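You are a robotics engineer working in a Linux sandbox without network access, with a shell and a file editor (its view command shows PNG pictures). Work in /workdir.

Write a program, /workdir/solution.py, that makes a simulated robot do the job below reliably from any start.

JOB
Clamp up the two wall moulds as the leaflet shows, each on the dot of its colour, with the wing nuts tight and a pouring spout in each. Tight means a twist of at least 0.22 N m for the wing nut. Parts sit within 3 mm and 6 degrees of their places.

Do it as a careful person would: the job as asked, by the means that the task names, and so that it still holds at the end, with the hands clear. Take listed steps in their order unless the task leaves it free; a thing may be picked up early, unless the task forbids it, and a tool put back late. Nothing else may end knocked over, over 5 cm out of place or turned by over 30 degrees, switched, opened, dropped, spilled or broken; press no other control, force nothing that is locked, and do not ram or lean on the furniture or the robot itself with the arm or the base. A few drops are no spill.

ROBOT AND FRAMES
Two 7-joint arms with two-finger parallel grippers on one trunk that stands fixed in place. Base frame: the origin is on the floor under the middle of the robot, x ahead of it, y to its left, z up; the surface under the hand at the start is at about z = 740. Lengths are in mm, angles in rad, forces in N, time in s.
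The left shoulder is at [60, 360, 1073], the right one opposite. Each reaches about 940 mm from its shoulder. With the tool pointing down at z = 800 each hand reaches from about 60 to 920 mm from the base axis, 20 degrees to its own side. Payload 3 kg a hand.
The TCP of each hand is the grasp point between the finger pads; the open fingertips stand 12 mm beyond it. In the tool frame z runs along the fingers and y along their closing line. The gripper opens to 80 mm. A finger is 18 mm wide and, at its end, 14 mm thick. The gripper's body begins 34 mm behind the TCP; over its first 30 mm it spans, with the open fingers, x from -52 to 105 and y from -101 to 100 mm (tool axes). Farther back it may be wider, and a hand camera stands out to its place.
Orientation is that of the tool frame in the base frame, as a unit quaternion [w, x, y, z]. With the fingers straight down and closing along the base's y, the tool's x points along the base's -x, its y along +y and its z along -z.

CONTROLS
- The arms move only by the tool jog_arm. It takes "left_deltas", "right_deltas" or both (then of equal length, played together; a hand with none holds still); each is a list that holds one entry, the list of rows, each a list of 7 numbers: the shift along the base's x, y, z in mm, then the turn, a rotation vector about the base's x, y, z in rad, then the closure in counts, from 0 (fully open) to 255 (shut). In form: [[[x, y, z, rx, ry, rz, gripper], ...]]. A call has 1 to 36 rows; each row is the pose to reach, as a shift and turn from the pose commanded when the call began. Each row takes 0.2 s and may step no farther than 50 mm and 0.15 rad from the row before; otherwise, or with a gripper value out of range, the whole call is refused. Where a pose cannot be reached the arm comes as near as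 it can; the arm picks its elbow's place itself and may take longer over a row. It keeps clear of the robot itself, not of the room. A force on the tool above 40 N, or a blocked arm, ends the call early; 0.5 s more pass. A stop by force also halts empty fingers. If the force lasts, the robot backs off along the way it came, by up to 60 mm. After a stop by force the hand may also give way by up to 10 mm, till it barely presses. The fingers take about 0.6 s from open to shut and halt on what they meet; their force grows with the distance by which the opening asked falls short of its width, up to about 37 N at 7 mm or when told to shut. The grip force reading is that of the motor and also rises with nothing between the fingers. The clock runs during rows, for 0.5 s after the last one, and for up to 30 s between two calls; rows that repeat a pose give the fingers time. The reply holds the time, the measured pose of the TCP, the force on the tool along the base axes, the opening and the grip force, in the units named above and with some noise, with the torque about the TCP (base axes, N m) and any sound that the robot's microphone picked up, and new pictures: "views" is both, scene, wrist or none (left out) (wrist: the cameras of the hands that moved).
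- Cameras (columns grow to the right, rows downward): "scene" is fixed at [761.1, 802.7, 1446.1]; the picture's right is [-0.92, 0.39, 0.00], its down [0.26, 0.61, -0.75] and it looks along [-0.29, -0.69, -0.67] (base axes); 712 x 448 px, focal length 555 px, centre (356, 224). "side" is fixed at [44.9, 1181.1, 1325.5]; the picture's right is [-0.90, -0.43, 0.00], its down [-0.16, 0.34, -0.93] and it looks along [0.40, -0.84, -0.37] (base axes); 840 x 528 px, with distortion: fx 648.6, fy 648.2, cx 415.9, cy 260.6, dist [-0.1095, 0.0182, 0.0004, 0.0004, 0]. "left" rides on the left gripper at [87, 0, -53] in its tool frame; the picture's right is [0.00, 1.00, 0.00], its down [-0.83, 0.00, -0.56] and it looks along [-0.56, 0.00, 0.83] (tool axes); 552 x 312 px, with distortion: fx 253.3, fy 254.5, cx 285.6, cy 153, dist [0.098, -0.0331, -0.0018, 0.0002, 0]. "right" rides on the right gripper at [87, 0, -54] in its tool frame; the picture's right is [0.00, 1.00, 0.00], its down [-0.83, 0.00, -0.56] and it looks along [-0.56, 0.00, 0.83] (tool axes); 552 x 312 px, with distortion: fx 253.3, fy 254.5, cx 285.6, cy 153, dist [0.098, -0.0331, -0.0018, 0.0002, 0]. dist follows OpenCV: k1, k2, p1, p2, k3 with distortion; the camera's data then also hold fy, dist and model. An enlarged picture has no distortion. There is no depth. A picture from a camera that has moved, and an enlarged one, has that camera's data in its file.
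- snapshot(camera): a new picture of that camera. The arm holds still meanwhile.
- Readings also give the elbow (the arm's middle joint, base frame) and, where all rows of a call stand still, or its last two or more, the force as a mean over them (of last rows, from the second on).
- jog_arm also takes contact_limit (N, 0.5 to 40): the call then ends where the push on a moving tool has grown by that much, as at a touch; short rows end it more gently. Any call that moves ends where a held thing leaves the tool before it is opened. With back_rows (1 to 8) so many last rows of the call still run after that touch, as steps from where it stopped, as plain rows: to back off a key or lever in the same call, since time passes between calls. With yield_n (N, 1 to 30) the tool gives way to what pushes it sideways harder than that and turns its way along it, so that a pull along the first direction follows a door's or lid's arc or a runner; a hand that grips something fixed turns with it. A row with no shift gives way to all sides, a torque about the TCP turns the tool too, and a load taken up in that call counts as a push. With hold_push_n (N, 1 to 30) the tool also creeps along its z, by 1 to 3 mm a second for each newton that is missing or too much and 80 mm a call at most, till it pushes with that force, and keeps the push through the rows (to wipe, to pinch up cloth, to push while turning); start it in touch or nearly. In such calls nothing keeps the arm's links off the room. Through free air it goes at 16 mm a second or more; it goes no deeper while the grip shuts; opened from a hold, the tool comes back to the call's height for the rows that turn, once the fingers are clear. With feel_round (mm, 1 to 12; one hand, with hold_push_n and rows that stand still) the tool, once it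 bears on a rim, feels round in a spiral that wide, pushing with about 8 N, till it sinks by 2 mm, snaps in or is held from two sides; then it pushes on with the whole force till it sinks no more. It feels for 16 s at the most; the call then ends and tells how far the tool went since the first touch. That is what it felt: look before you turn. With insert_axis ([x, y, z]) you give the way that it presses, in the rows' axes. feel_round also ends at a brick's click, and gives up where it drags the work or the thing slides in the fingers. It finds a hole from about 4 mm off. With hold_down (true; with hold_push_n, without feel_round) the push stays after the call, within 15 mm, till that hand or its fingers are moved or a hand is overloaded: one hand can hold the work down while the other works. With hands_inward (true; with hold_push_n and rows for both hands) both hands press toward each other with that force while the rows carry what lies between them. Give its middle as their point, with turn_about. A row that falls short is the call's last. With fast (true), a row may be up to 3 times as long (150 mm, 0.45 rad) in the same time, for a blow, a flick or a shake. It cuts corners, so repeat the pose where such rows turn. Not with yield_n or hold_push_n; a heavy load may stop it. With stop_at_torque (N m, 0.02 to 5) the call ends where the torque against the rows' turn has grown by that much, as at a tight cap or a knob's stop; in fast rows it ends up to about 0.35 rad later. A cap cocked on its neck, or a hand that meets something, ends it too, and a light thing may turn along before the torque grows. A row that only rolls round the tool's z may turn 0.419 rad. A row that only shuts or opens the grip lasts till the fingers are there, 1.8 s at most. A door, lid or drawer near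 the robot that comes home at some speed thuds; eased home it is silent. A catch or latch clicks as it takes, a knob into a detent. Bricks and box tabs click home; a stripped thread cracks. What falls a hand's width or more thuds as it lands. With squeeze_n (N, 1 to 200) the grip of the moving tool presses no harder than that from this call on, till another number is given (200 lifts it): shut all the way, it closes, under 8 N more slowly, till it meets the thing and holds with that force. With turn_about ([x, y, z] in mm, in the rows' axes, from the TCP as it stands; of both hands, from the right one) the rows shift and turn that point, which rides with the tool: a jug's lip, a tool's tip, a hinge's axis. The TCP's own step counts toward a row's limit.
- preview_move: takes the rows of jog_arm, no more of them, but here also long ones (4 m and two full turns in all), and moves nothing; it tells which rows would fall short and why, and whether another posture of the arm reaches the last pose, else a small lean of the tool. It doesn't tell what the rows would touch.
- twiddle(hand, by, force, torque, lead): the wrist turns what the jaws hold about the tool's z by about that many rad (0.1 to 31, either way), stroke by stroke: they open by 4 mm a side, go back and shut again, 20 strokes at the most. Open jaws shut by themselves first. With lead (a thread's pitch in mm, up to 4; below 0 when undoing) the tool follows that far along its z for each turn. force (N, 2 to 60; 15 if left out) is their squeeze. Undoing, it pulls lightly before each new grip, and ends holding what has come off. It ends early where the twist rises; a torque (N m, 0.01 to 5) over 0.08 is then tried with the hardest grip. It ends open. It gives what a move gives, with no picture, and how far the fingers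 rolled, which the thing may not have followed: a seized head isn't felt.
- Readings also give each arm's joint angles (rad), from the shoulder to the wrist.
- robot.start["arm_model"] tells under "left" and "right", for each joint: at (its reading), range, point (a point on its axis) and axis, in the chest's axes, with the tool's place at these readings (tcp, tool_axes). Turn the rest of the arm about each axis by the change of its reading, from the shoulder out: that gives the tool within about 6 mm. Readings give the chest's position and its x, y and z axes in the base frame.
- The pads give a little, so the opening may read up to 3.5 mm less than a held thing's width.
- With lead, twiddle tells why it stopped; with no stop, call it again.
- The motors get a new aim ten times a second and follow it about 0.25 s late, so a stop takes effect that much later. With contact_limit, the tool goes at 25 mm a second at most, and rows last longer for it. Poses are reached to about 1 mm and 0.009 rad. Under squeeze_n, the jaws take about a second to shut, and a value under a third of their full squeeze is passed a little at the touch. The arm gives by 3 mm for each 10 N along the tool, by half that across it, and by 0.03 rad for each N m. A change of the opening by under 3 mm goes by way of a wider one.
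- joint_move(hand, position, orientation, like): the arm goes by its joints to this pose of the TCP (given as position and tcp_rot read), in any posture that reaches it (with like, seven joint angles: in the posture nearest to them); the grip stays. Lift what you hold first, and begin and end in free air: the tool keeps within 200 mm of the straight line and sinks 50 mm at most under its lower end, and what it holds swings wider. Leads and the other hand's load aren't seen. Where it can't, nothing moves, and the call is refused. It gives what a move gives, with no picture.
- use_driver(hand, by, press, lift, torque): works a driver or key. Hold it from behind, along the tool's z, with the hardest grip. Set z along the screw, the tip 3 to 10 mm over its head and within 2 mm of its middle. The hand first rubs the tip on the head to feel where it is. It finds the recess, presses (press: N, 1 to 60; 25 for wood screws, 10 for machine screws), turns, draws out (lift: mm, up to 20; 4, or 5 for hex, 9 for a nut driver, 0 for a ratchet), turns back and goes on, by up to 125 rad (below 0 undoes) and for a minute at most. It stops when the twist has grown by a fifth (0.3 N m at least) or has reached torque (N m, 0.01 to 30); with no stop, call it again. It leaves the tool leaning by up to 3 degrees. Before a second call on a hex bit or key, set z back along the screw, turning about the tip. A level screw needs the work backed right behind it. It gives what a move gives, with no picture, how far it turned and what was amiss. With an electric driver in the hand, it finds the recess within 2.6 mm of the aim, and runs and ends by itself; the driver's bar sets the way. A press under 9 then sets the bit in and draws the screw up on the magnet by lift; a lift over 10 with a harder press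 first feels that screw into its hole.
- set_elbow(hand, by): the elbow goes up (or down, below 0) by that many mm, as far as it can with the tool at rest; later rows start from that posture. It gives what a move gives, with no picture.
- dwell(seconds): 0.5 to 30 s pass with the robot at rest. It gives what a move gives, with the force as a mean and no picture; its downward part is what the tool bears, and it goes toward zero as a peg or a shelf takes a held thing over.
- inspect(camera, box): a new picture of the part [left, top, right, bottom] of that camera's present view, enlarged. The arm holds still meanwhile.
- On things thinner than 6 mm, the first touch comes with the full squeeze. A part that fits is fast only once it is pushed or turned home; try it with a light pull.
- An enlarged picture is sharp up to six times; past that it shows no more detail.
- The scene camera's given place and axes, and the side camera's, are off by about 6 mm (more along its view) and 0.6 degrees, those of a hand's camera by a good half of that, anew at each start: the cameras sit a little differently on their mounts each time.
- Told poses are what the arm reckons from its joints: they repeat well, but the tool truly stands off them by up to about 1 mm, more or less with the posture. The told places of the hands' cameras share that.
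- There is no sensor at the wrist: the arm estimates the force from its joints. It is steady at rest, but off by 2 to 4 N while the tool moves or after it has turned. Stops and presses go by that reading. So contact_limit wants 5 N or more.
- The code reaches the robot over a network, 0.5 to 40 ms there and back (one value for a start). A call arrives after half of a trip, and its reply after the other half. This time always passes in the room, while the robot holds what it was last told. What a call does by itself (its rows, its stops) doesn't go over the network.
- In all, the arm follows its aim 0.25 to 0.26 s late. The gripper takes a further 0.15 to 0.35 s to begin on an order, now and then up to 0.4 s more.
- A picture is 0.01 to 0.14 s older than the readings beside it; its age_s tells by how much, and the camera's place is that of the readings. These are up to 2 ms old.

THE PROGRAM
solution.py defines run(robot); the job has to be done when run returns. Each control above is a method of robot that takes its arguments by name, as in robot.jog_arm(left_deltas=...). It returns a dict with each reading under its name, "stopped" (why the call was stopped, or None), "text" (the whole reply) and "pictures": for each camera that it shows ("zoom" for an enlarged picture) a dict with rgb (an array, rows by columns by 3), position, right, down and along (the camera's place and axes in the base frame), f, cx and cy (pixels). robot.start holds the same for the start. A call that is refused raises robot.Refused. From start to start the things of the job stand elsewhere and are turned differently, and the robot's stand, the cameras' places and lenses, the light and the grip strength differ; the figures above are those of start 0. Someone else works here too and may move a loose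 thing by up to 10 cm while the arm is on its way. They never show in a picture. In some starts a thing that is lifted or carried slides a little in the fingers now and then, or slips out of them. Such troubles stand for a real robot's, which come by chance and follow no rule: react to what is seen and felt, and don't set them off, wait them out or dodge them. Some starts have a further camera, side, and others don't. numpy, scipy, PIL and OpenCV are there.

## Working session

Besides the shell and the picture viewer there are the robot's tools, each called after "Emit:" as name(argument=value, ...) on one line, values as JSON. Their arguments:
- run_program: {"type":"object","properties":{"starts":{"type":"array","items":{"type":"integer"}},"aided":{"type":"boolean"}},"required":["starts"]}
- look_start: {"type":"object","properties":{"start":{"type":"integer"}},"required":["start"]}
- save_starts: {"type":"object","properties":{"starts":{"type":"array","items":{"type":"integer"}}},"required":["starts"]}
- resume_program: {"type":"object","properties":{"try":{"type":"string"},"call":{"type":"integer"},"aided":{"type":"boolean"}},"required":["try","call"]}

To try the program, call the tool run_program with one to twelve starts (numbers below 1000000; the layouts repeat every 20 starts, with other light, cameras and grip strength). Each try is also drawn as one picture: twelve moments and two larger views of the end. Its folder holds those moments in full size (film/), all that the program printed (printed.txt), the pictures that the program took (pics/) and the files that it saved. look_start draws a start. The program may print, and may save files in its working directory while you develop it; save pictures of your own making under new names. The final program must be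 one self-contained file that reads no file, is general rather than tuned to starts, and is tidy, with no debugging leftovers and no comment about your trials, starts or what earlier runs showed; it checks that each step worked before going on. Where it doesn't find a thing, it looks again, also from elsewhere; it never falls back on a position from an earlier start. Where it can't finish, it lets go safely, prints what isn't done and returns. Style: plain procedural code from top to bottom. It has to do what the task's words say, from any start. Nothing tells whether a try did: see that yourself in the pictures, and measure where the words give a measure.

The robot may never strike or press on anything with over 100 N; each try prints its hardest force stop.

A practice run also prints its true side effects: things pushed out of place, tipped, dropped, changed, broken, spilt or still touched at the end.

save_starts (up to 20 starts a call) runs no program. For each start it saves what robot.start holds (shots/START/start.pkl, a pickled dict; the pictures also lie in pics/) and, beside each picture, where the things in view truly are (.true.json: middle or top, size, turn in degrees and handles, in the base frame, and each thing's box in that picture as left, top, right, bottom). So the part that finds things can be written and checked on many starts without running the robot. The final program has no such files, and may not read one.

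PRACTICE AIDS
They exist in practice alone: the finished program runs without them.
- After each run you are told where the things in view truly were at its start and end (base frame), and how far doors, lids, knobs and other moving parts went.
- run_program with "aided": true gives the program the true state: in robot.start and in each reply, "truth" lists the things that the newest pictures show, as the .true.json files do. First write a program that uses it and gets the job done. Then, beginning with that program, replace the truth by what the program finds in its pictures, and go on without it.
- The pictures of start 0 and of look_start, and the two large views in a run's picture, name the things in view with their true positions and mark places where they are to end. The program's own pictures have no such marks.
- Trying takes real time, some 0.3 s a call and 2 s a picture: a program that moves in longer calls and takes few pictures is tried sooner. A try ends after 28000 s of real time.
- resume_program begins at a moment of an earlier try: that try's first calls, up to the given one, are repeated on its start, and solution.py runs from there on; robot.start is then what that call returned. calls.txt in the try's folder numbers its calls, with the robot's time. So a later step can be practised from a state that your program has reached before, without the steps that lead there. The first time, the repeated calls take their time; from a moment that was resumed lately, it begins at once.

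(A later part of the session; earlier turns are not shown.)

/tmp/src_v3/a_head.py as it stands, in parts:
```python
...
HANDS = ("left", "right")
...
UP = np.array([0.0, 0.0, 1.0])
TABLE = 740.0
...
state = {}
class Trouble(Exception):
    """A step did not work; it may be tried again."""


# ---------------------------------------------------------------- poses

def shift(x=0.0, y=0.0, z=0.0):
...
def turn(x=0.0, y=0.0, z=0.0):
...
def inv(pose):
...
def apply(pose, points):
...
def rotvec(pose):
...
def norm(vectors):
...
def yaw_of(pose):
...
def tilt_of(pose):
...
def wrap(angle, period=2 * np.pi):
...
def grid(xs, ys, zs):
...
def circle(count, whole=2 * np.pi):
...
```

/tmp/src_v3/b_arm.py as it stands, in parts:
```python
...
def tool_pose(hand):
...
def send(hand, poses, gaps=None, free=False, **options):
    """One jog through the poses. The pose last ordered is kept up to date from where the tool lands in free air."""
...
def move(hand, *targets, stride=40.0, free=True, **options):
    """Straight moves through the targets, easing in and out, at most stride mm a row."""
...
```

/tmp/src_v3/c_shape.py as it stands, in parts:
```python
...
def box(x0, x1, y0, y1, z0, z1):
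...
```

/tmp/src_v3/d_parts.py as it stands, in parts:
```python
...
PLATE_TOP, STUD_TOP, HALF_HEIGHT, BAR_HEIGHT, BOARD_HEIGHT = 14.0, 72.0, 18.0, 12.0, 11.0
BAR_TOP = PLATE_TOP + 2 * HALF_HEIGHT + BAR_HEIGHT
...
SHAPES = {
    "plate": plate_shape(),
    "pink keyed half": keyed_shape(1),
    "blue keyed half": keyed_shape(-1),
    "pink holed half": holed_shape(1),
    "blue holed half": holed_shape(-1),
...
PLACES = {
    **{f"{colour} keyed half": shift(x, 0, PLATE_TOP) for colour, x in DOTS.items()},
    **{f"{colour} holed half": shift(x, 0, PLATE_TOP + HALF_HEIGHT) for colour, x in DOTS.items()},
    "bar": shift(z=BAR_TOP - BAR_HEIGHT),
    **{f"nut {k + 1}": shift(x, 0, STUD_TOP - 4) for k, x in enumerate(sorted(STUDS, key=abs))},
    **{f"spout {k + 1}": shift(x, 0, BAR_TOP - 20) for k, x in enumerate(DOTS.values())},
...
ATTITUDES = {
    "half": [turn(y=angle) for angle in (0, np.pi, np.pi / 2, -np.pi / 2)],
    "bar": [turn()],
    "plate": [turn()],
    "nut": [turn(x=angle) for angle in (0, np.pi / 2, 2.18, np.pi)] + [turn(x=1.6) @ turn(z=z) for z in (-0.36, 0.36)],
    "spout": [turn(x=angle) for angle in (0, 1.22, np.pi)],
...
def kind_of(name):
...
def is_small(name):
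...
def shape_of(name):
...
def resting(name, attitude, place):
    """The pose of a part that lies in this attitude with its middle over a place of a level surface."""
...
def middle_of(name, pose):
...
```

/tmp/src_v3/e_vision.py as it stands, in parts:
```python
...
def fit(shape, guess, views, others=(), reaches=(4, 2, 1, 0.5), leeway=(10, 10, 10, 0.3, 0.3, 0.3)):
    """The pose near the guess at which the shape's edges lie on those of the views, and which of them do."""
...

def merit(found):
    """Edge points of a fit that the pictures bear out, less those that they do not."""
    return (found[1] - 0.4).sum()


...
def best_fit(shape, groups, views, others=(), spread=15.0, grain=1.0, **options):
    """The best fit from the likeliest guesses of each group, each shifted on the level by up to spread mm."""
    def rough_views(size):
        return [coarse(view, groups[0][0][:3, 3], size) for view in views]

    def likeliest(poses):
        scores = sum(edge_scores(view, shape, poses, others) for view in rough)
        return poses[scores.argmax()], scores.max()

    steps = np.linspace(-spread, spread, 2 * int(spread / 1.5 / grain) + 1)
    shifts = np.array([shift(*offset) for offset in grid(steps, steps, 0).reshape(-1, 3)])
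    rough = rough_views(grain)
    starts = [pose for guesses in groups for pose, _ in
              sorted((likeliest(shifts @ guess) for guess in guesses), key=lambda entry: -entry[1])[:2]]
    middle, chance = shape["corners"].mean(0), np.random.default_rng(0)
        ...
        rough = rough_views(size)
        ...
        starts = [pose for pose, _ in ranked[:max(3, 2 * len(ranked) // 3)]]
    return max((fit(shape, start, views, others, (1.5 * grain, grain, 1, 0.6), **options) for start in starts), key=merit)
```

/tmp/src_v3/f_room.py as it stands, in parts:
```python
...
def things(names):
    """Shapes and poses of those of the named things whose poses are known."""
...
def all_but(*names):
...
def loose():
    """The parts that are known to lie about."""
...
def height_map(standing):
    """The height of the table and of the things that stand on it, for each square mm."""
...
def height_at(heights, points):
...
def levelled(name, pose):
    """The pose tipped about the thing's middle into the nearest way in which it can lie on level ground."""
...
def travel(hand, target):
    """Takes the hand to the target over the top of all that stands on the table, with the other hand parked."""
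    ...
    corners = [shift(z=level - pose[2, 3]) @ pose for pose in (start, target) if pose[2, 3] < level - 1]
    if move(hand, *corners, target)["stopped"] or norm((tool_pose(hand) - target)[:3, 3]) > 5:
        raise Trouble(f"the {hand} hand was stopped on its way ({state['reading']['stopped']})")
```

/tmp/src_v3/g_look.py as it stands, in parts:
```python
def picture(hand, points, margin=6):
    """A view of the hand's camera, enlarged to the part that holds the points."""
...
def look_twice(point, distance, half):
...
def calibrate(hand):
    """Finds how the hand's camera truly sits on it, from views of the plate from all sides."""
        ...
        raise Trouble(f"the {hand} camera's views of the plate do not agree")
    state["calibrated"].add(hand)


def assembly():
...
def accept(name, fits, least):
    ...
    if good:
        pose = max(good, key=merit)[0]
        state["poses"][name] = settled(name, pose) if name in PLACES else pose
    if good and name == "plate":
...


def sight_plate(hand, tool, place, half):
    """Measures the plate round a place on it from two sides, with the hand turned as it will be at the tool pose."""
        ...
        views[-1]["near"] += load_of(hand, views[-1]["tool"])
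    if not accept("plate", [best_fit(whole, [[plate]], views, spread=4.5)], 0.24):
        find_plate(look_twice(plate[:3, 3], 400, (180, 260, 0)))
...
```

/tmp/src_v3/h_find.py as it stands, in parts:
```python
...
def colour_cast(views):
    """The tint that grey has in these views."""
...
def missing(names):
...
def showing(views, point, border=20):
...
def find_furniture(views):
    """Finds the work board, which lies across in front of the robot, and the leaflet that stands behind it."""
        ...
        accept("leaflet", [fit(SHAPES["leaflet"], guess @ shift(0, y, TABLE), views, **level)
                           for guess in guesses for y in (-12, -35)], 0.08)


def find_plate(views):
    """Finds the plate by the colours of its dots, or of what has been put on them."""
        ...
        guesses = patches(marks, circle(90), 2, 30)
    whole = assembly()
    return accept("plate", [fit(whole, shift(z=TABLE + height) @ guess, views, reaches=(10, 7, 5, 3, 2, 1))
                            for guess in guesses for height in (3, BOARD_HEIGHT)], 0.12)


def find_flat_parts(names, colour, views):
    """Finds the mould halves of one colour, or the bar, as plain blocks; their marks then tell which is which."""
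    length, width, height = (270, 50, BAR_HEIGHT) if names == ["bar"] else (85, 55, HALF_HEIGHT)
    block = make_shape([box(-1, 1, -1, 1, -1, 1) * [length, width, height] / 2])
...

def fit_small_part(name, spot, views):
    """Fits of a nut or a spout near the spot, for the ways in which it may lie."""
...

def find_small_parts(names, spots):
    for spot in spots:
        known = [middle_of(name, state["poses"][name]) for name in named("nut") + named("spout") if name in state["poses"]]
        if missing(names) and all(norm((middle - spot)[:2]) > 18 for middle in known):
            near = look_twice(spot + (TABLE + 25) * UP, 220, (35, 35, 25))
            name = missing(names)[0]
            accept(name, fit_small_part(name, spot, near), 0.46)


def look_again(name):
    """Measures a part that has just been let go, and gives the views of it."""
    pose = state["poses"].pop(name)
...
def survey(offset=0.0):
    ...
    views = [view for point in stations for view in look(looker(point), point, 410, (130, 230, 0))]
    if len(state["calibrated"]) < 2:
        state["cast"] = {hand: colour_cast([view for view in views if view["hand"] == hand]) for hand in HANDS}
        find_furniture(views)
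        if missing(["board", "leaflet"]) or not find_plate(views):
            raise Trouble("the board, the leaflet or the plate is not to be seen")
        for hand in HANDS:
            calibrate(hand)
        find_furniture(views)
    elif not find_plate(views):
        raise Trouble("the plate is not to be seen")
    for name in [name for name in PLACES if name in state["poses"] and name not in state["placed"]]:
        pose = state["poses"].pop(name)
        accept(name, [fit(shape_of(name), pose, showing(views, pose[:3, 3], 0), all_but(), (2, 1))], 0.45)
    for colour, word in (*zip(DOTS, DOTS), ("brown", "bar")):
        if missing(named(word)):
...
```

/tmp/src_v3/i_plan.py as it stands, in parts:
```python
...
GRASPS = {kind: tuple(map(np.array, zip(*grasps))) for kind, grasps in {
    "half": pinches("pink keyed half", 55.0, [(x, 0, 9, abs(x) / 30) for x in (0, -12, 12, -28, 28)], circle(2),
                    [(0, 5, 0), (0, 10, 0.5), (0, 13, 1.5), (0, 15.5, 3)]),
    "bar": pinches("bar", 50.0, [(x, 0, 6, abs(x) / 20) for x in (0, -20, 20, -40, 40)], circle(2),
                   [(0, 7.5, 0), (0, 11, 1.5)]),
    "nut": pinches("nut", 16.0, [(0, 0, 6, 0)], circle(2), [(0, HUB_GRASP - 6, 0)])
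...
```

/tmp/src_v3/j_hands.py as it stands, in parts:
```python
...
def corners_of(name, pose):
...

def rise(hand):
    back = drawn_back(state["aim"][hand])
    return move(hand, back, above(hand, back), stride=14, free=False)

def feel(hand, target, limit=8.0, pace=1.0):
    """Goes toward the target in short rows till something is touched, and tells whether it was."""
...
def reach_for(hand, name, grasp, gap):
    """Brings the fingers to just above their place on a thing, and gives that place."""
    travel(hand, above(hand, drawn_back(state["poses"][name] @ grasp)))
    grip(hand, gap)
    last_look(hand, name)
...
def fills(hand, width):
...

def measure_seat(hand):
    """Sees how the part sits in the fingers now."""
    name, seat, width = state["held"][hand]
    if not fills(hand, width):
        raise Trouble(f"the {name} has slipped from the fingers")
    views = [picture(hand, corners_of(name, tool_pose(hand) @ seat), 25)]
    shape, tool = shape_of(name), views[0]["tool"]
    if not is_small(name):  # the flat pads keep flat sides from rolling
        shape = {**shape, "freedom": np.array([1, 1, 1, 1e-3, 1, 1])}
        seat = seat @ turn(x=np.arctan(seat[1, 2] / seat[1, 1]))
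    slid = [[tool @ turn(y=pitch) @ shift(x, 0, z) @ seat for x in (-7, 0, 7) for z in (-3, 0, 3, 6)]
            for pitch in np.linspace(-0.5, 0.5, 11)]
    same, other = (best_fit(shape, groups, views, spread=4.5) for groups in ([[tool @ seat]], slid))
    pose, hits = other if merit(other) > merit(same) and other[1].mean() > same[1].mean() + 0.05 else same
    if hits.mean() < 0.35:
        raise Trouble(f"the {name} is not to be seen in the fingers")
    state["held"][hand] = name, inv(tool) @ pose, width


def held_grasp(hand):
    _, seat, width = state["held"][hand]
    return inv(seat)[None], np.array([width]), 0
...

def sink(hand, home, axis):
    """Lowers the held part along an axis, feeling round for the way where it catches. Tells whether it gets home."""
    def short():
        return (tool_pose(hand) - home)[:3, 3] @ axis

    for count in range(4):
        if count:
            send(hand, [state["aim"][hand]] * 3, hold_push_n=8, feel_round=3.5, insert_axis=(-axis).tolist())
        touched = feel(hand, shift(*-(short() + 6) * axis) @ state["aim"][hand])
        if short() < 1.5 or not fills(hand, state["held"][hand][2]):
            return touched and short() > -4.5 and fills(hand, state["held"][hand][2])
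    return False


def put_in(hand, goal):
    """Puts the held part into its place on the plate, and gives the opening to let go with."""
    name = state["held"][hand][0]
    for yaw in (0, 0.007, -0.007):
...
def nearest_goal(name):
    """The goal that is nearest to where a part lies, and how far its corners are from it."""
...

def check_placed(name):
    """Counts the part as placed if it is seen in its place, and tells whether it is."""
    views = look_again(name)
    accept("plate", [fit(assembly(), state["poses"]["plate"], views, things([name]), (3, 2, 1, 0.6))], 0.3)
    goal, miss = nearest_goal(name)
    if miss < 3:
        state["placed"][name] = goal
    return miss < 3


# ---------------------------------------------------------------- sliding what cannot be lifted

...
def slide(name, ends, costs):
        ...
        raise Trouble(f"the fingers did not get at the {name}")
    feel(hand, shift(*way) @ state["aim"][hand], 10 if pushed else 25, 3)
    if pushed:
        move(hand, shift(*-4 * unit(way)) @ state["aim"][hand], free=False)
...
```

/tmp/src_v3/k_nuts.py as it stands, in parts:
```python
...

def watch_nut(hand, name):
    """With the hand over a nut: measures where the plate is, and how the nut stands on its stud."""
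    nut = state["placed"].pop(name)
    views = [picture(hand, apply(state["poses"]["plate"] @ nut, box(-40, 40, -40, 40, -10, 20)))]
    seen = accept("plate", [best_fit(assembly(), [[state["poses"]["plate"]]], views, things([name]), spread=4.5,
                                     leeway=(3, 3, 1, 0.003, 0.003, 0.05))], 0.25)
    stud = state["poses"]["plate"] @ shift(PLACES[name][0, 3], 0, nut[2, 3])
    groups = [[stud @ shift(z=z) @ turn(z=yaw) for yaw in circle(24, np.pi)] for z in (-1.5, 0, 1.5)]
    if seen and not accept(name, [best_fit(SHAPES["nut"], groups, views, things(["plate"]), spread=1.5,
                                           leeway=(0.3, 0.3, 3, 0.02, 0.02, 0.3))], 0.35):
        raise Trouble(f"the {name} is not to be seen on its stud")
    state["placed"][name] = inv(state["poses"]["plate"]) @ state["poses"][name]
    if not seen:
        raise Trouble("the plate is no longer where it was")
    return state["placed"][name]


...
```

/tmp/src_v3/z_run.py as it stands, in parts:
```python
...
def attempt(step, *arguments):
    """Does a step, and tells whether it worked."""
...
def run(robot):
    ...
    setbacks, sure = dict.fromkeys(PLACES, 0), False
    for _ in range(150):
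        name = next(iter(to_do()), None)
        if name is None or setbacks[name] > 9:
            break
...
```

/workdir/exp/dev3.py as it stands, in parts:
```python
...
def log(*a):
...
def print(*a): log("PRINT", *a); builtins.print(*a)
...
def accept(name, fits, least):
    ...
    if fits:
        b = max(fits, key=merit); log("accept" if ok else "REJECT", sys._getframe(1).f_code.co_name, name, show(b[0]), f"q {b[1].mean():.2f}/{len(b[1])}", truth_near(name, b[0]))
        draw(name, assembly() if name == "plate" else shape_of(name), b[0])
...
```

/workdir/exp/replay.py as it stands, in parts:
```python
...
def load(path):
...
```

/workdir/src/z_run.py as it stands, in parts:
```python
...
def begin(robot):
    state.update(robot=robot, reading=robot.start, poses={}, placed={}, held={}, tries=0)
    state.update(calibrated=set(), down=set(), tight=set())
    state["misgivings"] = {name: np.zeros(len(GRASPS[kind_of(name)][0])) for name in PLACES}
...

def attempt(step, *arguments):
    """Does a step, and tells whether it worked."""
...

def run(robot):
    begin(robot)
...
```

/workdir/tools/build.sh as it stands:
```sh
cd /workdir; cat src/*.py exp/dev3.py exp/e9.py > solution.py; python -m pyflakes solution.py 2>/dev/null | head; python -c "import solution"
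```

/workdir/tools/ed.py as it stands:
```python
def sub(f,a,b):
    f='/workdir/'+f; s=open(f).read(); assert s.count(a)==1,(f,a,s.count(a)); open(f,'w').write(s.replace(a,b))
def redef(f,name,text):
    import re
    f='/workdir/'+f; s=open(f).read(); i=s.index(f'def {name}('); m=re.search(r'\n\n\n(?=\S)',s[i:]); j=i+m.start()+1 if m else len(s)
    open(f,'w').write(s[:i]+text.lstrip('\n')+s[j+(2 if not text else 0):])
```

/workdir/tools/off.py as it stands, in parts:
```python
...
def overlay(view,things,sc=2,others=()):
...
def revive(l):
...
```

View /workdir/view/m.png

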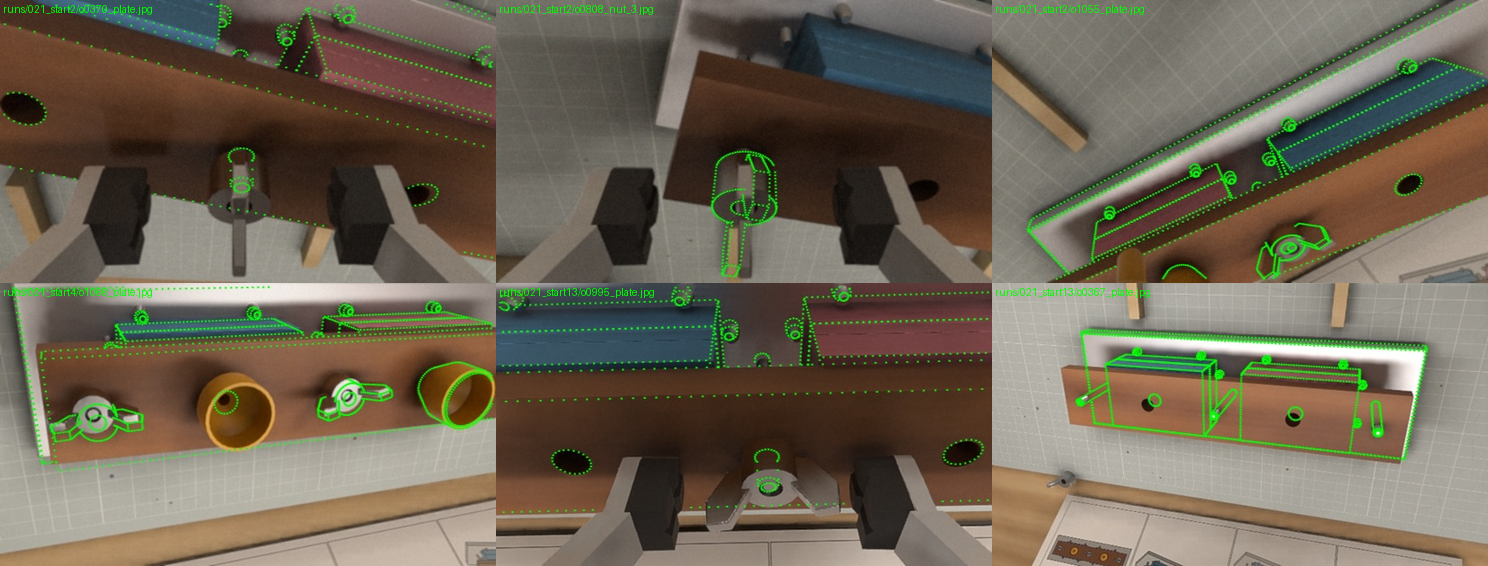

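```bash
cd /workdir && cat tools/off.py; nproc; python - <<'E'
import pickle,collections
d=pickle.load(open('/workdir/runs/021_start2/log.pkl','rb'))
print(collections.Counter(v['tag'] for v in d['log'])); print(d['state'].keys()); print([t for t in d['truth'] if 'plate' in t['name']])
E
```

```text
import sys,pickle,numpy as np,cv2,glob,json
sys.path.insert(0,'/workdir/tools')
from mont import mont
from PIL import Image
np.set_printoptions(precision=3,suppress=True,linewidth=170)
for f in sorted(glob.glob('/workdir/src/*.py')): exec(compile(open(f).read(),f,'exec'))
state['mount']={h:MOUNT.copy() for h in HANDS}
def logview(l):
    state['reading']=l['r']; v=make_view(l['hand'],l['pic']); v['tag']=l['tag']; return v
def overlay(view,things,sc=2,others=()):
    im=cv2.resize(view['rgb'],None,fx=sc,fy=sc,interpolation=cv2.INTER_CUBIC)
    for shape,pose in things:
        ch=seen_edges(view,shape,pose,others)
        for u in project(view,apply(pose,shape['points'][ch])):
            cv2.circle(im,tuple(np.round(((u+.5)*sc-.5)*16).astype(int).tolist()),12,(0,255,0),-1,cv2.LINE_AA,4)
    return Image.fromarray(im)
def rectify(view,pose,x0,x1,y0,y1,res,grid=10):
    X,Y=np.meshgrid(np.arange(x0,x1,1/res),np.arange(y1,y0,-1/res))
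    im=sample(view['rgb'],project(view,apply(pose,np.dstack([X,Y,0*X])))).copy()
    ov=im.copy()
    for x in range(int(np.ceil(x0/grid))*grid,int(x1),grid):
        cv2.line(ov,(round((x-x0)*res),0),(round((x-x0)*res),9999),(0,255,0),1); cv2.putText(im,str(x),(round((x-x0)*res),22),0,.4,(255,255,0))
    for y in range(int(np.ceil(y0/grid))*grid,int(y1),grid):
        cv2.line(ov,(0,round((y1-y)*res)),(9999,round((y1-y)*res)),(0,255,0),1); cv2.putText(im,str(y),(0,round((y1-y)*res)),0,.4,(255,255,0))
    return Image.fromarray(cv2.addWeighted(im,.75,ov,.25,0))
def show(pose): return f"{pose[:3,3].round(2)} yaw {np.degrees(yaw_of(pose)):.2f} tilt {np.degrees(tilt_of(pose)):.2f}"
def revive(l):
    state['reading']={l['hand']+'_opening':l['opening']}; c=l['tool']@MOUNT
    v=make_view(l['hand'],{'rgb':l['rgb'],'position':c[:3,3],'right':c[:3,0],'down':c[:3,1],'along':c[:3,2],'f':l['f'],'cx':l['centre'][0]+.5,'cy':l['centre'][1]+.5})
    v['tag']=l.get('tag'); v['c']=l.get('c'); return v
def survey_log(s):
    d=pickle.load(open(f'/workdir/runs/{"011" if s<10 else "012"}_start{s}/log.pkl','rb'))
    return [revive(l) for l in d['log']],d['truth']
2
Counter({'watch_nut': 48, 'measure_seat': 36, 'last_look': 28, 'survey': 27, 'find_small_parts': 20, 'sight_plate': 20, 'look_again': 18, 'calibrate': 14, 'find_flat_parts': 12})
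dict_keys(['poses', 'placed', 'held', 'tries', 'calibrated', 'down', 'tight', 'misgivings', 'arms', 'lens', 'aim', 'mount', 'gap', 'landings', 'cast'])
[{'name': 'clamp plate', 'centre': [717.0, 71.0, 787.0], 'size': [290.0, 90.0, 72.0], 'yaw': 77.0, 'tilt': 0, 'foot_top_z': [751.0, 823.0]}]
```

```bash
cd /workdir && cat > exp/watch.py <<'E'
exec(open('/workdir/tools/off.py').read())
import re,os,time
exec(os.environ.get('PATCH',''))
num=lambda s:np.array(s.split(),float)
_acc=accept; Q={}
def accept(name,fits,least):
    Q[kind_of(name)]=max(fits,key=merit)[1].mean(); return _acc(name,fits,0)
R=[]
for run in sys.argv[1:]:
    d=pickle.load(open(run+'/log.pkl','rb')); st=d['state']; state.update(st); state['poses']=dict(st['poses'])
    final=dict(st['placed']); state['placed']={k:v for k,v in final.items() if not is_small(k)}
    for k in PLACES:
        if is_small(k): state['poses'].pop(k,None)
    V={l['call']:l for l in d['log'] if l['tag']=='watch_nut'}; rows=[]; fresh=True
    for l in open(run+'/dev.txt'):
        if '> start_nut' in l: fresh=True
        m=re.match(r'\[(\d+) .*accept watch_nut (plate|nut \d) \[(.*?)\] yaw (\S+) tilt (\S+) q.*ERR \[(.*?)\] (\S+)',l)
        if not m: continue
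        if m[2]=='plate':
            if fresh: state['poses']['plate']=shift(*num(m[3]))@turn(z=np.radians(float(m[4])))
            continue
        name=m[2]; true=num(m[3])-num(m[6]); yaw=np.radians(float(m[4])-float(m[7]))
        if fresh: state['placed'][name]=PLACES[name]@turn(z=yaw-yaw_of(state['poses']['plate']))
        state['poses'][name]=state['poses']['plate']@state['placed'][name]
        fresh=False; v=revive(V[int(m[1])]); picture=lambda *a:v
        nut=watch_nut(v['hand'],name); P=state['poses']['plate']
        e=apply(P,[PLACES[name][0,3],0,BAR_TOP+10])-true
        rows.append([Q['plate'],Q['nut'],norm(e[:2]),np.degrees(tilt_of(P)),abs(np.degrees(wrap(yaw_of(state['poses'][name])-yaw,np.pi))),abs(nut[2,3]+751-true[2])])
    r=np.array(rows); R+=rows; print(run[-7:],'qmin',r[:,:2].min(0).round(2),'max xy,tilt,yaw,z',r[:,2:].max(0).round(1),flush=True)
R=np.array(R); print('mean',R.mean(0).round(2),'p2/p98',np.percentile(R[:,:2],2,axis=0).round(2),np.percentile(R[:,2:],98,axis=0).round(1))
E
export OMP_NUM_THREADS=1 OPENBLAS_NUM_THREADS=1
(time python exp/watch.py runs/021_start{2,13,18,7} > /tmp/w0.txt 2>&1) 2>&1 | grep real; cat /tmp/w0.txt
```

```text
real	2m3.786s
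_start2 qmin [0.37 0.42] max xy,tilt,yaw,z [1.7 1.2 6.7 2.2]
start13 qmin [0.4  0.67] max xy,tilt,yaw,z [1.9 1.4 1.2 2.2]
start18 qmin [0.48 0.42] max xy,tilt,yaw,z [2.6 1.2 6.9 1.2]
_start7 qmin [0.4  0.55] max xy,tilt,yaw,z [1.3 1.2 1.4 1.9]
mean [0.61 0.76 0.95 0.58 0.46 0.64] p2/p98 [0.4  0.55] [2.1 1.2 1.4 1.8]
```

```bash
cd /workdir && python - <<'E'
exec(open('tools/ed.py').read())
sub('src/e_vision.py','''    return max((fit(shape, start, views, others, (1.5 * grain, grain, 1, 0.6), **options) for start in starts), key=merit)''',
'''    reaches = 1.5 * grain, grain, 1, 0.6
    return max((fit(shape, start, views, others, reaches, **options) for start in (*starts, groups[0][0])), key=merit)''')
sub('src/k_nuts.py','''best_fit(assembly(), [[state["poses"]["plate"]]], views, things([name]), spread=4.5,''','''best_fit(assembly(), [[levelled("plate", state["poses"]["plate"])], [state["poses"]["plate"]]], views, things([name]), spread=4.5,''')
E
export OMP_NUM_THREADS=1 OPENBLAS_NUM_THREADS=1
python exp/watch.py runs/021_start{2,13,18,7} > /tmp/w1.txt 2>&1 &
PATCH='
_bf=best_fit
def best_fit(shape,*a,**k):
    if len(shape["points"])>2000: k.pop("leeway",None)
    return _bf(shape,*a,**k)
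' python exp/watch.py runs/021_start{2,13,18,7} > /tmp/w2.txt 2>&1; wait; cat /tmp/w1.txt /tmp/w2.txt
```

```text
_start2 qmin [0.38 0.6 ] max xy,tilt,yaw,z [1.6 0.6 1.3 2.4]
start13 qmin [0.4  0.66] max xy,tilt,yaw,z [1.8 1.  1.3 1.9]
start18 qmin [0.5 0.4] max xy,tilt,yaw,z [ 2.1  1.1 73.7  1.8]
_start7 qmin [0.51 0.44] max xy,tilt,yaw,z [1.4 0.5 7.1 2. ]
mean [0.63 0.76 0.91 0.38 0.83 0.65] p2/p98 [0.43 0.61] [1.8 1.  1.3 2. ]
_start2 qmin [0.4  0.33] max xy,tilt,yaw,z [ 2.1  1.4 59.7  3.2]
start13 qmin [0.43 0.64] max xy,tilt,yaw,z [1.9 1.4 1.2 1.9]
start18 qmin [0.53 0.44] max xy,tilt,yaw,z [ 2.   1.1 11.1  1.6]
_start7 qmin [0.5  0.46] max xy,tilt,yaw,z [1.3 1.  7.2 1.5]
mean [0.64 0.76 0.95 0.46 0.87 0.61] p2/p98 [0.45 0.47] [1.9 1.1 7.3 1.9]
```

```bash
cd /workdir && export OMP_NUM_THREADS=1 OPENBLAS_NUM_THREADS=1
PATCH='
_bf=best_fit
def best_fit(shape,*a,**k):
    if len(shape["points"])<2000: k.update(grain=0.6,spread=2.7)
    return _bf(shape,*a,**k)
' python exp/watch.py runs/021_start{2,13,18,7} > /tmp/w1.txt 2>&1 &
PATCH='
_bf=best_fit
def best_fit(shape,*a,**k):
    if len(shape["points"])<2000: k.update(spread=3)
    return _bf(shape,*a,**k)
' python exp/watch.py runs/021_start{2,13,18,7} > /tmp/w2.txt 2>&1; wait; cat /tmp/w1.txt /tmp/w2.txt
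```

```text
_start2 qmin [0.38 0.63] max xy,tilt,yaw,z [1.6 0.9 1.7 2.5]
start13 qmin [0.4  0.67] max xy,tilt,yaw,z [1.8 1.3 1.  2.1]
start18 qmin [0.49 0.71] max xy,tilt,yaw,z [2.1 1.2 1.2 1.3]
_start7 qmin [0.54 0.67] max xy,tilt,yaw,z [1.4 0.5 1.1 1.4]
mean [0.63 0.78 0.94 0.43 0.38 0.67] p2/p98 [0.43 0.67] [1.8 1.2 1.1 2.1]
_start2 qmin [0.38 0.35] max xy,tilt,yaw,z [1.6 0.7 7.4 2.6]
start13 qmin [0.4  0.66] max xy,tilt,yaw,z [1.8 1.  1.6 1.9]
start18 qmin [0.5  0.33] max xy,tilt,yaw,z [2.1 1.2 7.6 7.4]
_start7 qmin [0.5  0.44] max xy,tilt,yaw,z [1.3 0.6 7.1 1.6]
mean [0.63 0.76 0.93 0.39 0.5  0.74] p2/p98 [0.43 0.43] [1.9 1.  1.6 2.3]
```

```bash
cd /workdir && python - <<'E'
exec(open('tools/ed.py').read())
# attempt moves to the head
s=open('src/z_run.py').read(); i=s.index('def attempt('); j=s.index('def run(')
att=s[i:j]; open('src/z_run.py','w').write(s[:i]+s[j:])
sub('src/a_head.py','''    """A step did not work; it may be tried again."""


''','''    """A step did not work; it may be tried again."""


'''+att)

# travel
sub('src/f_room.py','''    if move(hand, *corners, target)["stopped"] or norm((tool_pose(hand) - target)[:3, 3]) > 5:
        raise Trouble(f"the {hand} hand was stopped on its way ({state['reading']['stopped']})")
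''','''    for targets in ([*corners, target], [target]):
        if move(hand, *targets)["stopped"] or norm((tool_pose(hand) - target)[:3, 3]) > 25:
            break
        if norm((tool_pose(hand) - target)[:3, 3]) < 4:
            return
    raise Trouble(f"the {hand} hand did not get where it was sent ({state['reading']['stopped'] or 'it fell short'})")
''')

# plate refits
sub('src/g_look.py','''def sight_plate(''','''def refit_plate(views, others=(), hints=(), spread=4.5, **options):
    """Measures the plate anew near its last pose or near the hints, and tells whether it is seen there."""
    groups = [[guess] for guess in (levelled("plate", state["poses"]["plate"]), state["poses"]["plate"], *hints)]
    return bool(views) and accept("plate", [best_fit(assembly(), groups, views, others, spread, **options)], 0.23)


def sight_plate(''')
sub('src/g_look.py','''    if not accept("plate", [best_fit(whole, [[plate]], views, spread=4.5)], 0.24):''','''    if not refit_plate(views):''')
redef('src/k_nuts.py','watch_nut','''
def watch_nut(hand, name):
    """With the hand over a nut: measures where the plate is, and how the nut stands on its stud."""
    nut = state["placed"].pop(name)
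    views = [picture(hand, apply(state["poses"]["plate"] @ nut, box(-40, 40, -40, 40, -10, 20)))]
    seen = refit_plate(views, things([name]), leeway=(3, 3, 1, 0.003, 0.003, 0.05))
    stud = state["poses"]["plate"] @ shift(PLACES[name][0, 3], 0, nut[2, 3])
    groups = [[stud @ shift(z=z) @ turn(z=yaw) for yaw in circle(24, np.pi)] for z in (-1.5, 0, 1.5)]
    if seen and not accept(name, [best_fit(SHAPES["nut"], groups, views, things(["plate"]), spread=2.7, grain=0.6,
                                           leeway=(0.3, 0.3, 3, 0.02, 0.02, 0.3))], 0.35):
        raise Trouble(f"the {name} is not to be seen on its stud")
    state["placed"][name] = inv(state["poses"]["plate"]) @ state["poses"][name]
    if not seen:
        raise Trouble("the plate is no longer where it was")
    return state["placed"][name]
''')
redef('src/j_hands.py','check_placed','''
def check_placed(name):
    """Counts the part as placed if it is seen in its place, and tells whether it is."""
    views, plate = look_again(name), state["poses"]["plate"]
    dragged = shift(*(state["poses"][name] - plate @ nearest_goal(name)[0])[:2, 3]) @ plate
    refit_plate(views, things([name]), [dragged])
    goal, miss = nearest_goal(name)
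    if miss < 3.5:
        state["placed"][name] = goal
    return miss < 3.5
''')
redef('src/j_hands.py','sink','''
def sink(hand, home, axis):
    """Lowers the held part along an axis, feeling round for the way where it catches. Tells whether it gets home."""
    def short():
        return (tool_pose(hand) - home)[:3, 3] @ axis

    progress = np.inf
    for _ in range(7):
        if progress < 1:
            send(hand, [state["aim"][hand]] * 3, hold_push_n=8, feel_round=3.5, insert_axis=(-axis).tolist())
        before = short()
        touched = feel(hand, shift(*-(before + 6) * axis) @ state["aim"][hand])
        if short() < 1.5 or not fills(hand, state["held"][hand][2]):
            return touched and short() > -4.5 and fills(hand, state["held"][hand][2])
        progress = before - short()
    return False
''')
sub('src/j_hands.py','''    feel(hand, shift(*way) @ state["aim"][hand], 10 if pushed else 25, 3)
''','''    target = shift(*way) @ state["aim"][hand]
    feel(hand, target, 18 if pushed else 25, 3)
    state["poses"][name] = shift(*(tool_pose(hand) - target)[:2, 3]) @ end
''')
sub('src/j_hands.py','''    rise(hand)
    state["poses"][name] = end
''','''    rise(hand)
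''')
sub('src/j_hands.py','''and gives that place."""
    travel(''','''and gives that place."""
    state["handled"] = name
    travel(''')
sub('src/z_run.py','held={}, tries=0)','held={}, handled=None, tries=0)')
redef('src/j_hands.py','measure_seat','''
def measure_seat(hand):
    """Sees how the part sits in the fingers now. Where too little of it shows, it is taken to sit as before."""
    name, seat, width = state["held"][hand]
    if not fills(hand, width):
        raise Trouble(f"the {name} has slipped from the fingers")
    views = [picture(hand, corners_of(name, tool_pose(hand) @ seat), 25)]
    shape, tool = shape_of(name), views[0]["tool"]
    if not is_small(name):  # the flat pads keep flat sides from rolling
        shape = {**shape, "freedom": np.array([1, 1, 1, 1e-3, 1, 1])}
        seat = seat @ turn(x=np.arctan(seat[1, 2] / seat[1, 1]))
    slid = [[tool @ turn(y=pitch) @ shift(x, 0, z) @ seat for x in (-7, 0, 7) for z in (-3, 0, 3, 6)]
            for pitch in np.linspace(-0.5, 0.5, 11)]
    if "nut" in name:
        slid += [[tool @ shift(z=z) @ seat @ turn(z=yaw) for z in (0, 3)] for yaw in np.linspace(-0.5, 0.5, 9)]
    same, other = (best_fit(shape, groups, views, spread=4.5, grain=0.6 if "nut" in name else 1)
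                   for groups in ([[tool @ seat]], slid))
    pose, hits = other if merit(other) > merit(same) and other[1].mean() > same[1].mean() + 0.05 else same
    if hits.mean() > (0.55 if is_small(name) else 0.42) and hits.sum() > 60:
        state["held"][hand] = name, inv(tool) @ pose, width
''')

# finding
sub('src/h_find.py','''    whole = assembly()
    return accept("plate", [fit(whole, shift(z=TABLE + height) @ guess, views, reaches=(10, 7, 5, 3, 2, 1))
                            for guess in guesses for height in (3, BOARD_HEIGHT)], 0.12)
''','''    whole = assembly()
    fits = [fit(whole, shift(z=TABLE + height) @ guess, views, reaches=(10, 7, 5, 3, 2, 1))
            for guess in guesses for height in (3, BOARD_HEIGHT)]
    if not accept("plate", fits + [fit(whole, pose, views) for _, pose in things(["plate"])], 0.12):
        raise Trouble("the plate is not to be seen")
    if state["calibrated"]:
        refit_plate(look_twice(middle_of("plate", state["poses"]["plate"]), 320, (80, 150, 30)), spread=9)
''')
redef('src/h_find.py','fit_small_part','''
def is_new(point, apart):
    """Whether the point lies so far apart from all nuts and spouts that are known."""
    return all(norm((middle_of(name, pose) - point)[:2]) > apart for name, pose in state["poses"].items() if is_small(name))


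def fit_small_part(name, spot, views):
    """Fits of a nut or a spout near the spot, for the ways in which it may lie."""
    steps = np.arange(-15, 16, 2)
    around = height_at(height_map(all_but()), spot + grid(steps, steps, 0))
    grounds = {round(height) for height in np.percentile(around, (15, 65, 88), method="nearest")}
    fits = []
    for attitude in ATTITUDES[kind_of(name)]:
        yaws = circle(24) if abs(attitude[2, 2]) < 0.99 else circle(12 if "nut" in name else 1, np.pi)
        groups = [[resting(name, turn(z=yaw) @ attitude, (*spot[:2], ground)) for yaw in yaws] for ground in grounds]
        if views and all(hits.mean() < 0.66 for _, hits in fits):
            pose, hits = best_fit(shape_of(name), groups, views, all_but())
            fits += [(pose, hits)] * is_new(middle_of(name, pose), 10)
    return fits
''')
redef('src/h_find.py','find_small_parts','''
def find_small_parts(names, spots):
    for spot in spots:
        if missing(names) and is_new(spot, 18):
            near = look_twice(spot + (TABLE + 25) * UP, 220, (35, 35, 25))
            name = missing(names)[0]
            accept(name, fit_small_part(name, spot, near), 0.46)
''')
sub('src/h_find.py','"""Measures a part that has just been let go, and gives the views of it."""','"""Measures a part anew from close by, and gives the views of it."""')
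sub('src/h_find.py','''    if len(state["calibrated"]) < 2:
        state["cast"] = {hand: colour_cast([view for view in views if view["hand"] == hand]) for hand in HANDS}
        find_furniture(views)
        if missing(["board", "leaflet"]) or not find_plate(views):
            raise Trouble("the board, the leaflet or the plate is not to be seen")
        for hand in HANDS:
            calibrate(hand)
        find_furniture(views)
    elif not find_plate(views):
        raise Trouble("the plate is not to be seen")
    for name in [name for name in PLACES if name in state["poses"] and name not in state["placed"]]:
        pose = state["poses"].pop(name)
        accept(name, [fit(shape_of(name), pose, showing(views, pose[:3, 3], 0), all_but(), (2, 1))], 0.45)
''','''    if state["calibrated"]:
        find_plate(views)
    else:
        state["cast"] = {hand: colour_cast([view for view in views if view["hand"] == hand]) for hand in HANDS}
        find_furniture(views)
        find_plate(views)
        for hand in HANDS:
            calibrate(hand)
        find_furniture(views)
        state["calibrated"] = True
    for name in loose():
        _, hits = fit(shape_of(name), state["poses"][name], views, all_but(name), (1.5, 1), (1, 1, 1, 0.02, 0.02, 0.02))
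        if hits.mean() < 0.45 or name == state["handled"]:
            attempt(look_again, name)
''')
redef('src/h_find.py','showing','')
sub('src/h_find.py','''                           for guess in guesses for y in (-12, -35)], 0.08)
''','''                           for guess in guesses for y in (-12, -35)], 0.08)
    if missing(["board", "leaflet"]):
        raise Trouble("the board or the leaflet is not to be seen")
''')
sub('src/g_look.py','''    state["calibrated"].add(hand)
''','')
sub('src/z_run.py','calibrated=set()','calibrated=False')
E
grep -n "showing\|calibrated" src/*.py; bash tools/build.sh
cat > exp/seat.py <<'E'
exec(open('/workdir/tools/off.py').read())
import re,os,time
exec(os.environ.get('PATCH',''))
_b=best_fit; Q=[]
def best_fit(*a,**k): r=_b(*a,**k); Q.append(f"{r[1].mean():.2f}/{r[1].sum()}"); return r
for run in sys.argv[2:]:
    d=pickle.load(open(run+'/log.pkl','rb')); state.update(d['state']); V={l['call']:l for l in d['log'] if l['tag']=='measure_seat'}
    for l in open(run+'/dev.txt'):
        if m:=re.search(r'> pick (\w+) (.*) (\d+)$',l):
            G=GRASPS[kind_of(m[2])]; state['held']={m[1]:(m[2],inv(G[0][int(m[3])]),G[1][int(m[3])])}; hand=m[1]
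        elif (m:=re.match(r'\[(\d+) .*seat (.*) change .*q (\[.*\]) open',l)) and sys.argv[1] in m[2] and int(m[1]) in V:
            v=revive(V[int(m[1])]); picture=lambda *a:v; tool_pose=lambda h:v['tool']; old=state['held'][hand][1]; Q.clear(); t=time.time()
            measure_seat(hand); E=inv(old)@state['held'][hand][1]
            if min(eval(m[3]))<0.7 or min(float(q[:4]) for q in Q)<0.7 or state['held'][hand][2]<5:
                print(run[-2:],m[1],m[3],V[int(m[1])]['opening'],'->',*Q,E[:3,3].round(1),np.degrees(rotvec(E)).round(0),f'{time.time()-t:.1f}s',flush=True)
                overlay(v,[(shape_of(m[2]),v['tool']@state['held'][hand][1])],1).save(f'/tmp/seat_{run[-2:]}_{m[1]}.png')
E
export OMP_NUM_THREADS=1 OPENBLAS_NUM_THREADS=1; rm -f /tmp/seat_*
python exp/seat.py nut runs/021_start{2,13,7} > /tmp/w1.txt 2>&1 & python exp/seat.py nut runs/021_start{5,18} > /tmp/w2.txt 2>&1; wait; cat /tmp/w1.txt /tmp/w2.txt
```

```text
src/h_find.py:112:    if state["calibrated"]:
src/h_find.py:208:    if state["calibrated"]:
src/h_find.py:217:        state["calibrated"] = True
src/z_run.py:7:    state.update(calibrated=False, down=set(), tight=set())
t2 744 [0.28, 0.35] 15.0 -> 0.80/149 0.80/149 [-0.  0.  0.] [ 0. -0. -0.] 0.8s
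13 480 [0.52, 0.51] 14.9 -> 0.55/104 0.83/179 [-0.2  0.1 -0.4] [ 0.  0. -7.] 0.9s
13 482 [0.47, 0.48] 14.9 -> 0.80/172 0.78/168 [ 0. -0. -0.] [ 0. -0. -0.] 0.9s
13 831 [0.85, 0.46] 14.6 -> 0.46/79 0.84/165 [ 0.2  0.1 -0.4] [  0.   0. -11.] 1.2s
t7 874 [0.91, 0.91] 2.4 -> 0.91/165 0.91/165 [0.3 0.1 0.9] [0. 0. 0.] 0.8s
t7 877 [0.98, 0.98] 2.4 -> 0.98/175 0.98/175 [ 0.4 -0.  -0.4] [ 0. -1. -0.] 0.8s
t7 879 [0.92, 0.92] 2.4 -> 0.92/162 0.92/163 [ 0.  -0.2  0. ] [-1.  0.  1.] 0.9s
t5 333 [0.39, 0.44] 2.7 -> 0.71/12 0.78/14 [0. 0. 0.] [0. 0. 0.] 0.8s
t5 336 [0.45, 0.0] 2.7 -> 0.79/15 0.78/14 [0. 0. 0.] [0. 0. 0.] 0.7s
t5 338 [0.15, 0.0] 2.7 -> 0.82/14 0.82/14 [0. 0. 0.] [0. 0. 0.] 0.7s
t5 341 [0.0, 0.0] 2.7 -> 0.79/15 0.69/18 [0. 0. 0.] [0. 0. 0.] 0.8s
t5 345 [0.0, 0.92] 2.7 -> 0.30/7 0.67/12 [0. 0. 0.] [0. 0. 0.] 0.7s
t5 347 [0.53, 0.5] 2.7 -> 0.82/14 0.56/23 [0. 0. 0.] [0. 0. 0.] 0.7s
t5 544 [0.25, 0.51] 14.8 -> 0.43/70 0.78/139 [ 0.1  0.1 -0.3] [-0. -0. 10.] 1.1s
t5 615 [0.25, 0.37] 14.8 -> 0.41/70 0.67/120 [ 0.9 -0.3  2.1] [-0.  2. 10.] 1.2s
t5 617 [0.23, 0.47] 14.8 -> 0.84/152 0.84/152 [ 2.1 -0.1  1.2] [ 1. -1. -0.] 1.1s
t5 621 [0.36, 0.62] 14.8 -> 0.90/112 0.86/107 [-1.   0.1 -0.6] [-0.  0.  0.] 1.2s
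18 447 [0.0, 0.9] 3.0 -> 0.90/18 0.95/21 [0. 0. 0.] [0. 0. 0.] 0.7s
18 449 [1.0, 0.47] 3.0 -> 1.00/20 0.97/29 [0. 0. 0.] [0. 0. 0.] 0.7s
18 451 [0.0, 0.47] 3.0 -> 0.94/17 0.94/16 [0. 0. 0.] [0. 0. 0.] 0.6s
```

```bash
cd /workdir && python - <<'E'
exec(open('tools/ed.py').read())
sub('src/g_look.py','''        pose = max(good, key=merit)[0]
''','''        pose = max(good, key=lambda found: merit(found, least))[0]
''')
sub('src/e_vision.py','''def merit(found):
    """Edge points of a fit that the pictures bear out, less those that they do not."""
    return (found[1] - 0.4).sum()''','''def merit(found, share=0.4):
    """How many edge points of a fit the pictures bear out, beyond that share of them."""
    return (found[1] - share).sum()''')
sub('src/z_run.py','setbacks[name] > 9','setbacks[name] > 14')
sub('src/z_run.py','range(150)','range(200)')
sub('exp/dev3.py','b = max(fits, key=merit)','b = max(fits, key=lambda f: merit(f, least))')
sub('exp/seat.py',"min(eval(m[3]))<0.7 or min(float(q[:4]) for q in Q)<0.7 or state['held'][hand][2]<5","max(float(q[:4]) for q in Q)<0.57 or min(int(q[5:]) for q in Q)<110 or norm(E[:3,3])>2.5")
E
grep -n "calibrated" exp/*.py tools/*.py | cut -c1-140
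export OMP_NUM_THREADS=1 OPENBLAS_NUM_THREADS=1; rm -f /tmp/seat_*
python exp/seat.py half runs/021_start{2,13,7,12,4,10} > /tmp/w1.txt 2>&1 & (python exp/seat.py bar runs/021_start* ; python exp/seat.py spout runs/021_start{5,18,7,13,2,12}) > /tmp/w2.txt 2>&1; wait; cat /tmp/w1.txt; echo; cat /tmp/w2.txt
```

```text
exp/replay.py:12:    state.clear(); state.update(D['state']); state.update(poses={},placed={},held={},calibrated=set()); state['mount']=dict
13 264 [0.54, 0.56] 54.7 -> 0.56/170 0.54/162 [ 0.8 -0.3 -0.1] [ 0. -0.  0.] 0.7s
13 272 [0.54, 0.54] 54.7 -> 0.53/160 0.54/161 [-0. -0. -0.] [ 0. -0. -0.] 0.7s
13 297 [0.91, 0.91] 55.0 -> 0.91/130 0.91/130 [ 0.   0.1 -2.7] [-0. -0. -0.] 0.7s
t7 364 [0.42, 0.78] 54.4 -> 0.42/91 0.78/200 [ 0.   0.  -9.7] [-0.  0. -0.] 0.6s
12 267 [0.41, 0.92] 54.8 -> 0.41/60 0.92/135 [-0.   0.  -4.8] [-0.  0.  0.] 0.6s

10 235 [0.97, 0.97] 49.8 -> 0.97/105 0.97/105 [-0.3 -0.2 -0.2] [0. 0. 0.] 0.6s
10 243 [0.98, 0.98] 49.8 -> 0.98/106 0.98/106 [-0.  0.  0.] [-0.  0.  0.] 0.6s
10 245 [0.98, 0.98] 49.8 -> 0.98/106 0.98/106 [-0.1  0.  -0. ] [ 0. -0. -0.] 0.6s
12 317 [1.0, 1.0] 49.8 -> 1.00/104 1.00/104 [-0.1  0.3 -0.7] [-0. -0.  0.] 0.4s
12 323 [0.98, 0.98] 49.8 -> 0.98/102 0.98/102 [-0.1 -0.  -0. ] [ 0. -0. -0.] 0.4s
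12 325 [0.99, 0.99] 49.8 -> 0.99/103 0.99/103 [0. 0. 0.] [-0.  0. -0.] 0.4s
13 348 [0.95, 0.95] 49.9 -> 0.95/104 0.95/104 [-0.1 -0.  -0.8] [-0. -0. -0.] 0.5s
13 355 [0.99, 0.99] 49.9 -> 0.99/109 0.99/109 [-0.1  0.  -0.1] [ 0. -0. -0.] 0.4s
14 228 [1.0, 1.0] 49.5 -> 1.00/105 1.00/105 [-0.4 -0.2 -0.2] [ 0. -0. -0.] 0.4s
14 234 [0.98, 0.98] 49.5 -> 0.98/103 0.98/103 [ 0.1  0.  -0.1] [-0.  0.  0.] 0.4s
14 236 [1.0, 1.0] 49.5 -> 1.00/105 1.00/105 [-0. -0. -0.] [-0.  0. -0.] 0.4s
15 228 [0.97, 0.97] 49.9 -> 0.97/103 0.97/103 [-0.1 -0.4  0.7] [0. 0. 0.] 0.5s
15 234 [0.94, 0.94] 49.9 -> 0.94/102 0.94/102 [-0.1  0.  -0.1] [-0. -0. -0.] 0.4s
15 236 [0.98, 0.98] 49.9 -> 0.98/105 0.98/105 [ 0.1 -0.   0.1] [0. 0. 0.] 0.5s
18 230 [0.84, 0.84] 49.6 -> 0.84/86 0.84/86 [0.1 0.1 0.3] [-0.  0. -0.] 0.7s
18 236 [0.85, 0.85] 49.6 -> 0.85/87 0.85/87 [-0. -0. -0.] [ 0. -0.  0.] 0.7s
18 238 [0.86, 0.86] 49.6 -> 0.86/88 0.86/88 [0. 0. 0.] [ 0.  0. -0.] 0.7s
19 284 [0.94, 0.94] 49.9 -> 0.94/92 0.94/92 [-0.3  0.   0.8] [-0. -0.  0.] 0.6s
19 290 [0.99, 0.99] 49.9 -> 0.99/97 0.99/97 [ 0.1 -0.  -0.1] [ 0.  0. -0.] 0.5s
19 292 [1.0, 1.0] 49.9 -> 1.00/98 1.00/98 [-0.  0.  0.] [ 0.  0. -0.] 0.4s
t2 320 [0.99, 0.99] 49.8 -> 0.99/105 0.99/105 [-0.2 -0.1 -0.4] [-0. -0. -0.] 0.5s
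t2 328 [0.99, 0.99] 49.8 -> 0.99/105 0.99/105 [ 0.1 -0.  -0. ] [ 0. -0. -0.] 0.5s
t2 330 [1.0, 1.0] 49.8 -> 1.00/106 1.00/107 [ 0. -0.  0.] [-0.  0. -0.] 0.6s
t4 267 [0.88, 0.88] 49.6 -> 0.88/89 0.88/89 [ 0.5 -0.2  0.1] [-0.  0. -0.] 0.4s
t4 273 [0.87, 0.87] 49.6 -> 0.87/88 0.87/88 [ 0.1 -0.  -0.1] [0. 0. 0.] 0.5s
t4 275 [0.89, 0.89] 49.6 -> 0.89/90 0.89/90 [ 0.   0.  -0.1] [-0.  0.  0.] 0.5s
t5 303 [0.88, 0.88] 49.9 -> 0.88/104 0.88/104 [0.4 0.2 0.5] [-0. -0.  0.] 0.7s
t7 120 [0.91, 0.91] 49.6 -> 0.91/97 0.91/97 [-1.3 -0.  -3.4] [-0. -0. -0.] 0.6s
t7 123 [0.98, 0.98] 49.6 -> 0.98/105 0.98/105 [-0.1  0.  -0. ] [0. 0. 0.] 0.6s
t7 125 [0.99, 0.99] 49.6 -> 0.99/106 0.99/106 [ 0.  -0.  -0.1] [-0.  0.  0.] 0.7s
t7 465 [0.99, 0.99] 49.6 -> 0.99/103 0.99/103 [ 0.4 -0.   0.2] [-0. -0. -0.] 0.6s
t7 472 [1.0, 1.0] 49.6 -> 1.00/110 1.00/110 [ 0.  0. -4.] [0. 0. 0.] 0.6s
18 978 [0.99, 0.99] 29.6 -> 0.99/105 0.99/105 [-0.2  1.5  0.1] [-1.  0. -0.] 0.7s
18 986 [0.91, 0.91] 29.6 -> 0.90/95 0.90/95 [-0.1 -0.1 -0. ] [-0.  0. -0.] 0.7s
18 988 [0.92, 0.91] 29.6 -> 0.92/97 0.92/97 [ 0. -0. -0.] [ 0. -0. -0.] 0.7s
t7 1177 [0.97, 0.97] 29.6 -> 0.97/102 0.97/102 [ 0.2  0.4 -0.1] [-1. -0. -0.] 0.7s
t7 1184 [0.88, 0.88] 29.6 -> 0.88/93 0.88/93 [ 0.3 -0.2 -0. ] [-0. -0. -0.] 0.6s
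t7 1186 [0.92, 0.92] 29.6 -> 0.92/97 0.92/97 [-0.3 -0.  -0.1] [ 0.  0. -0.] 0.6s
12 1280 [0.92, 0.92] 29.4 -> 0.92/187 0.93/189 [-2.5  0.4 -1. ] [-1.  1.  0.] 0.7s
```

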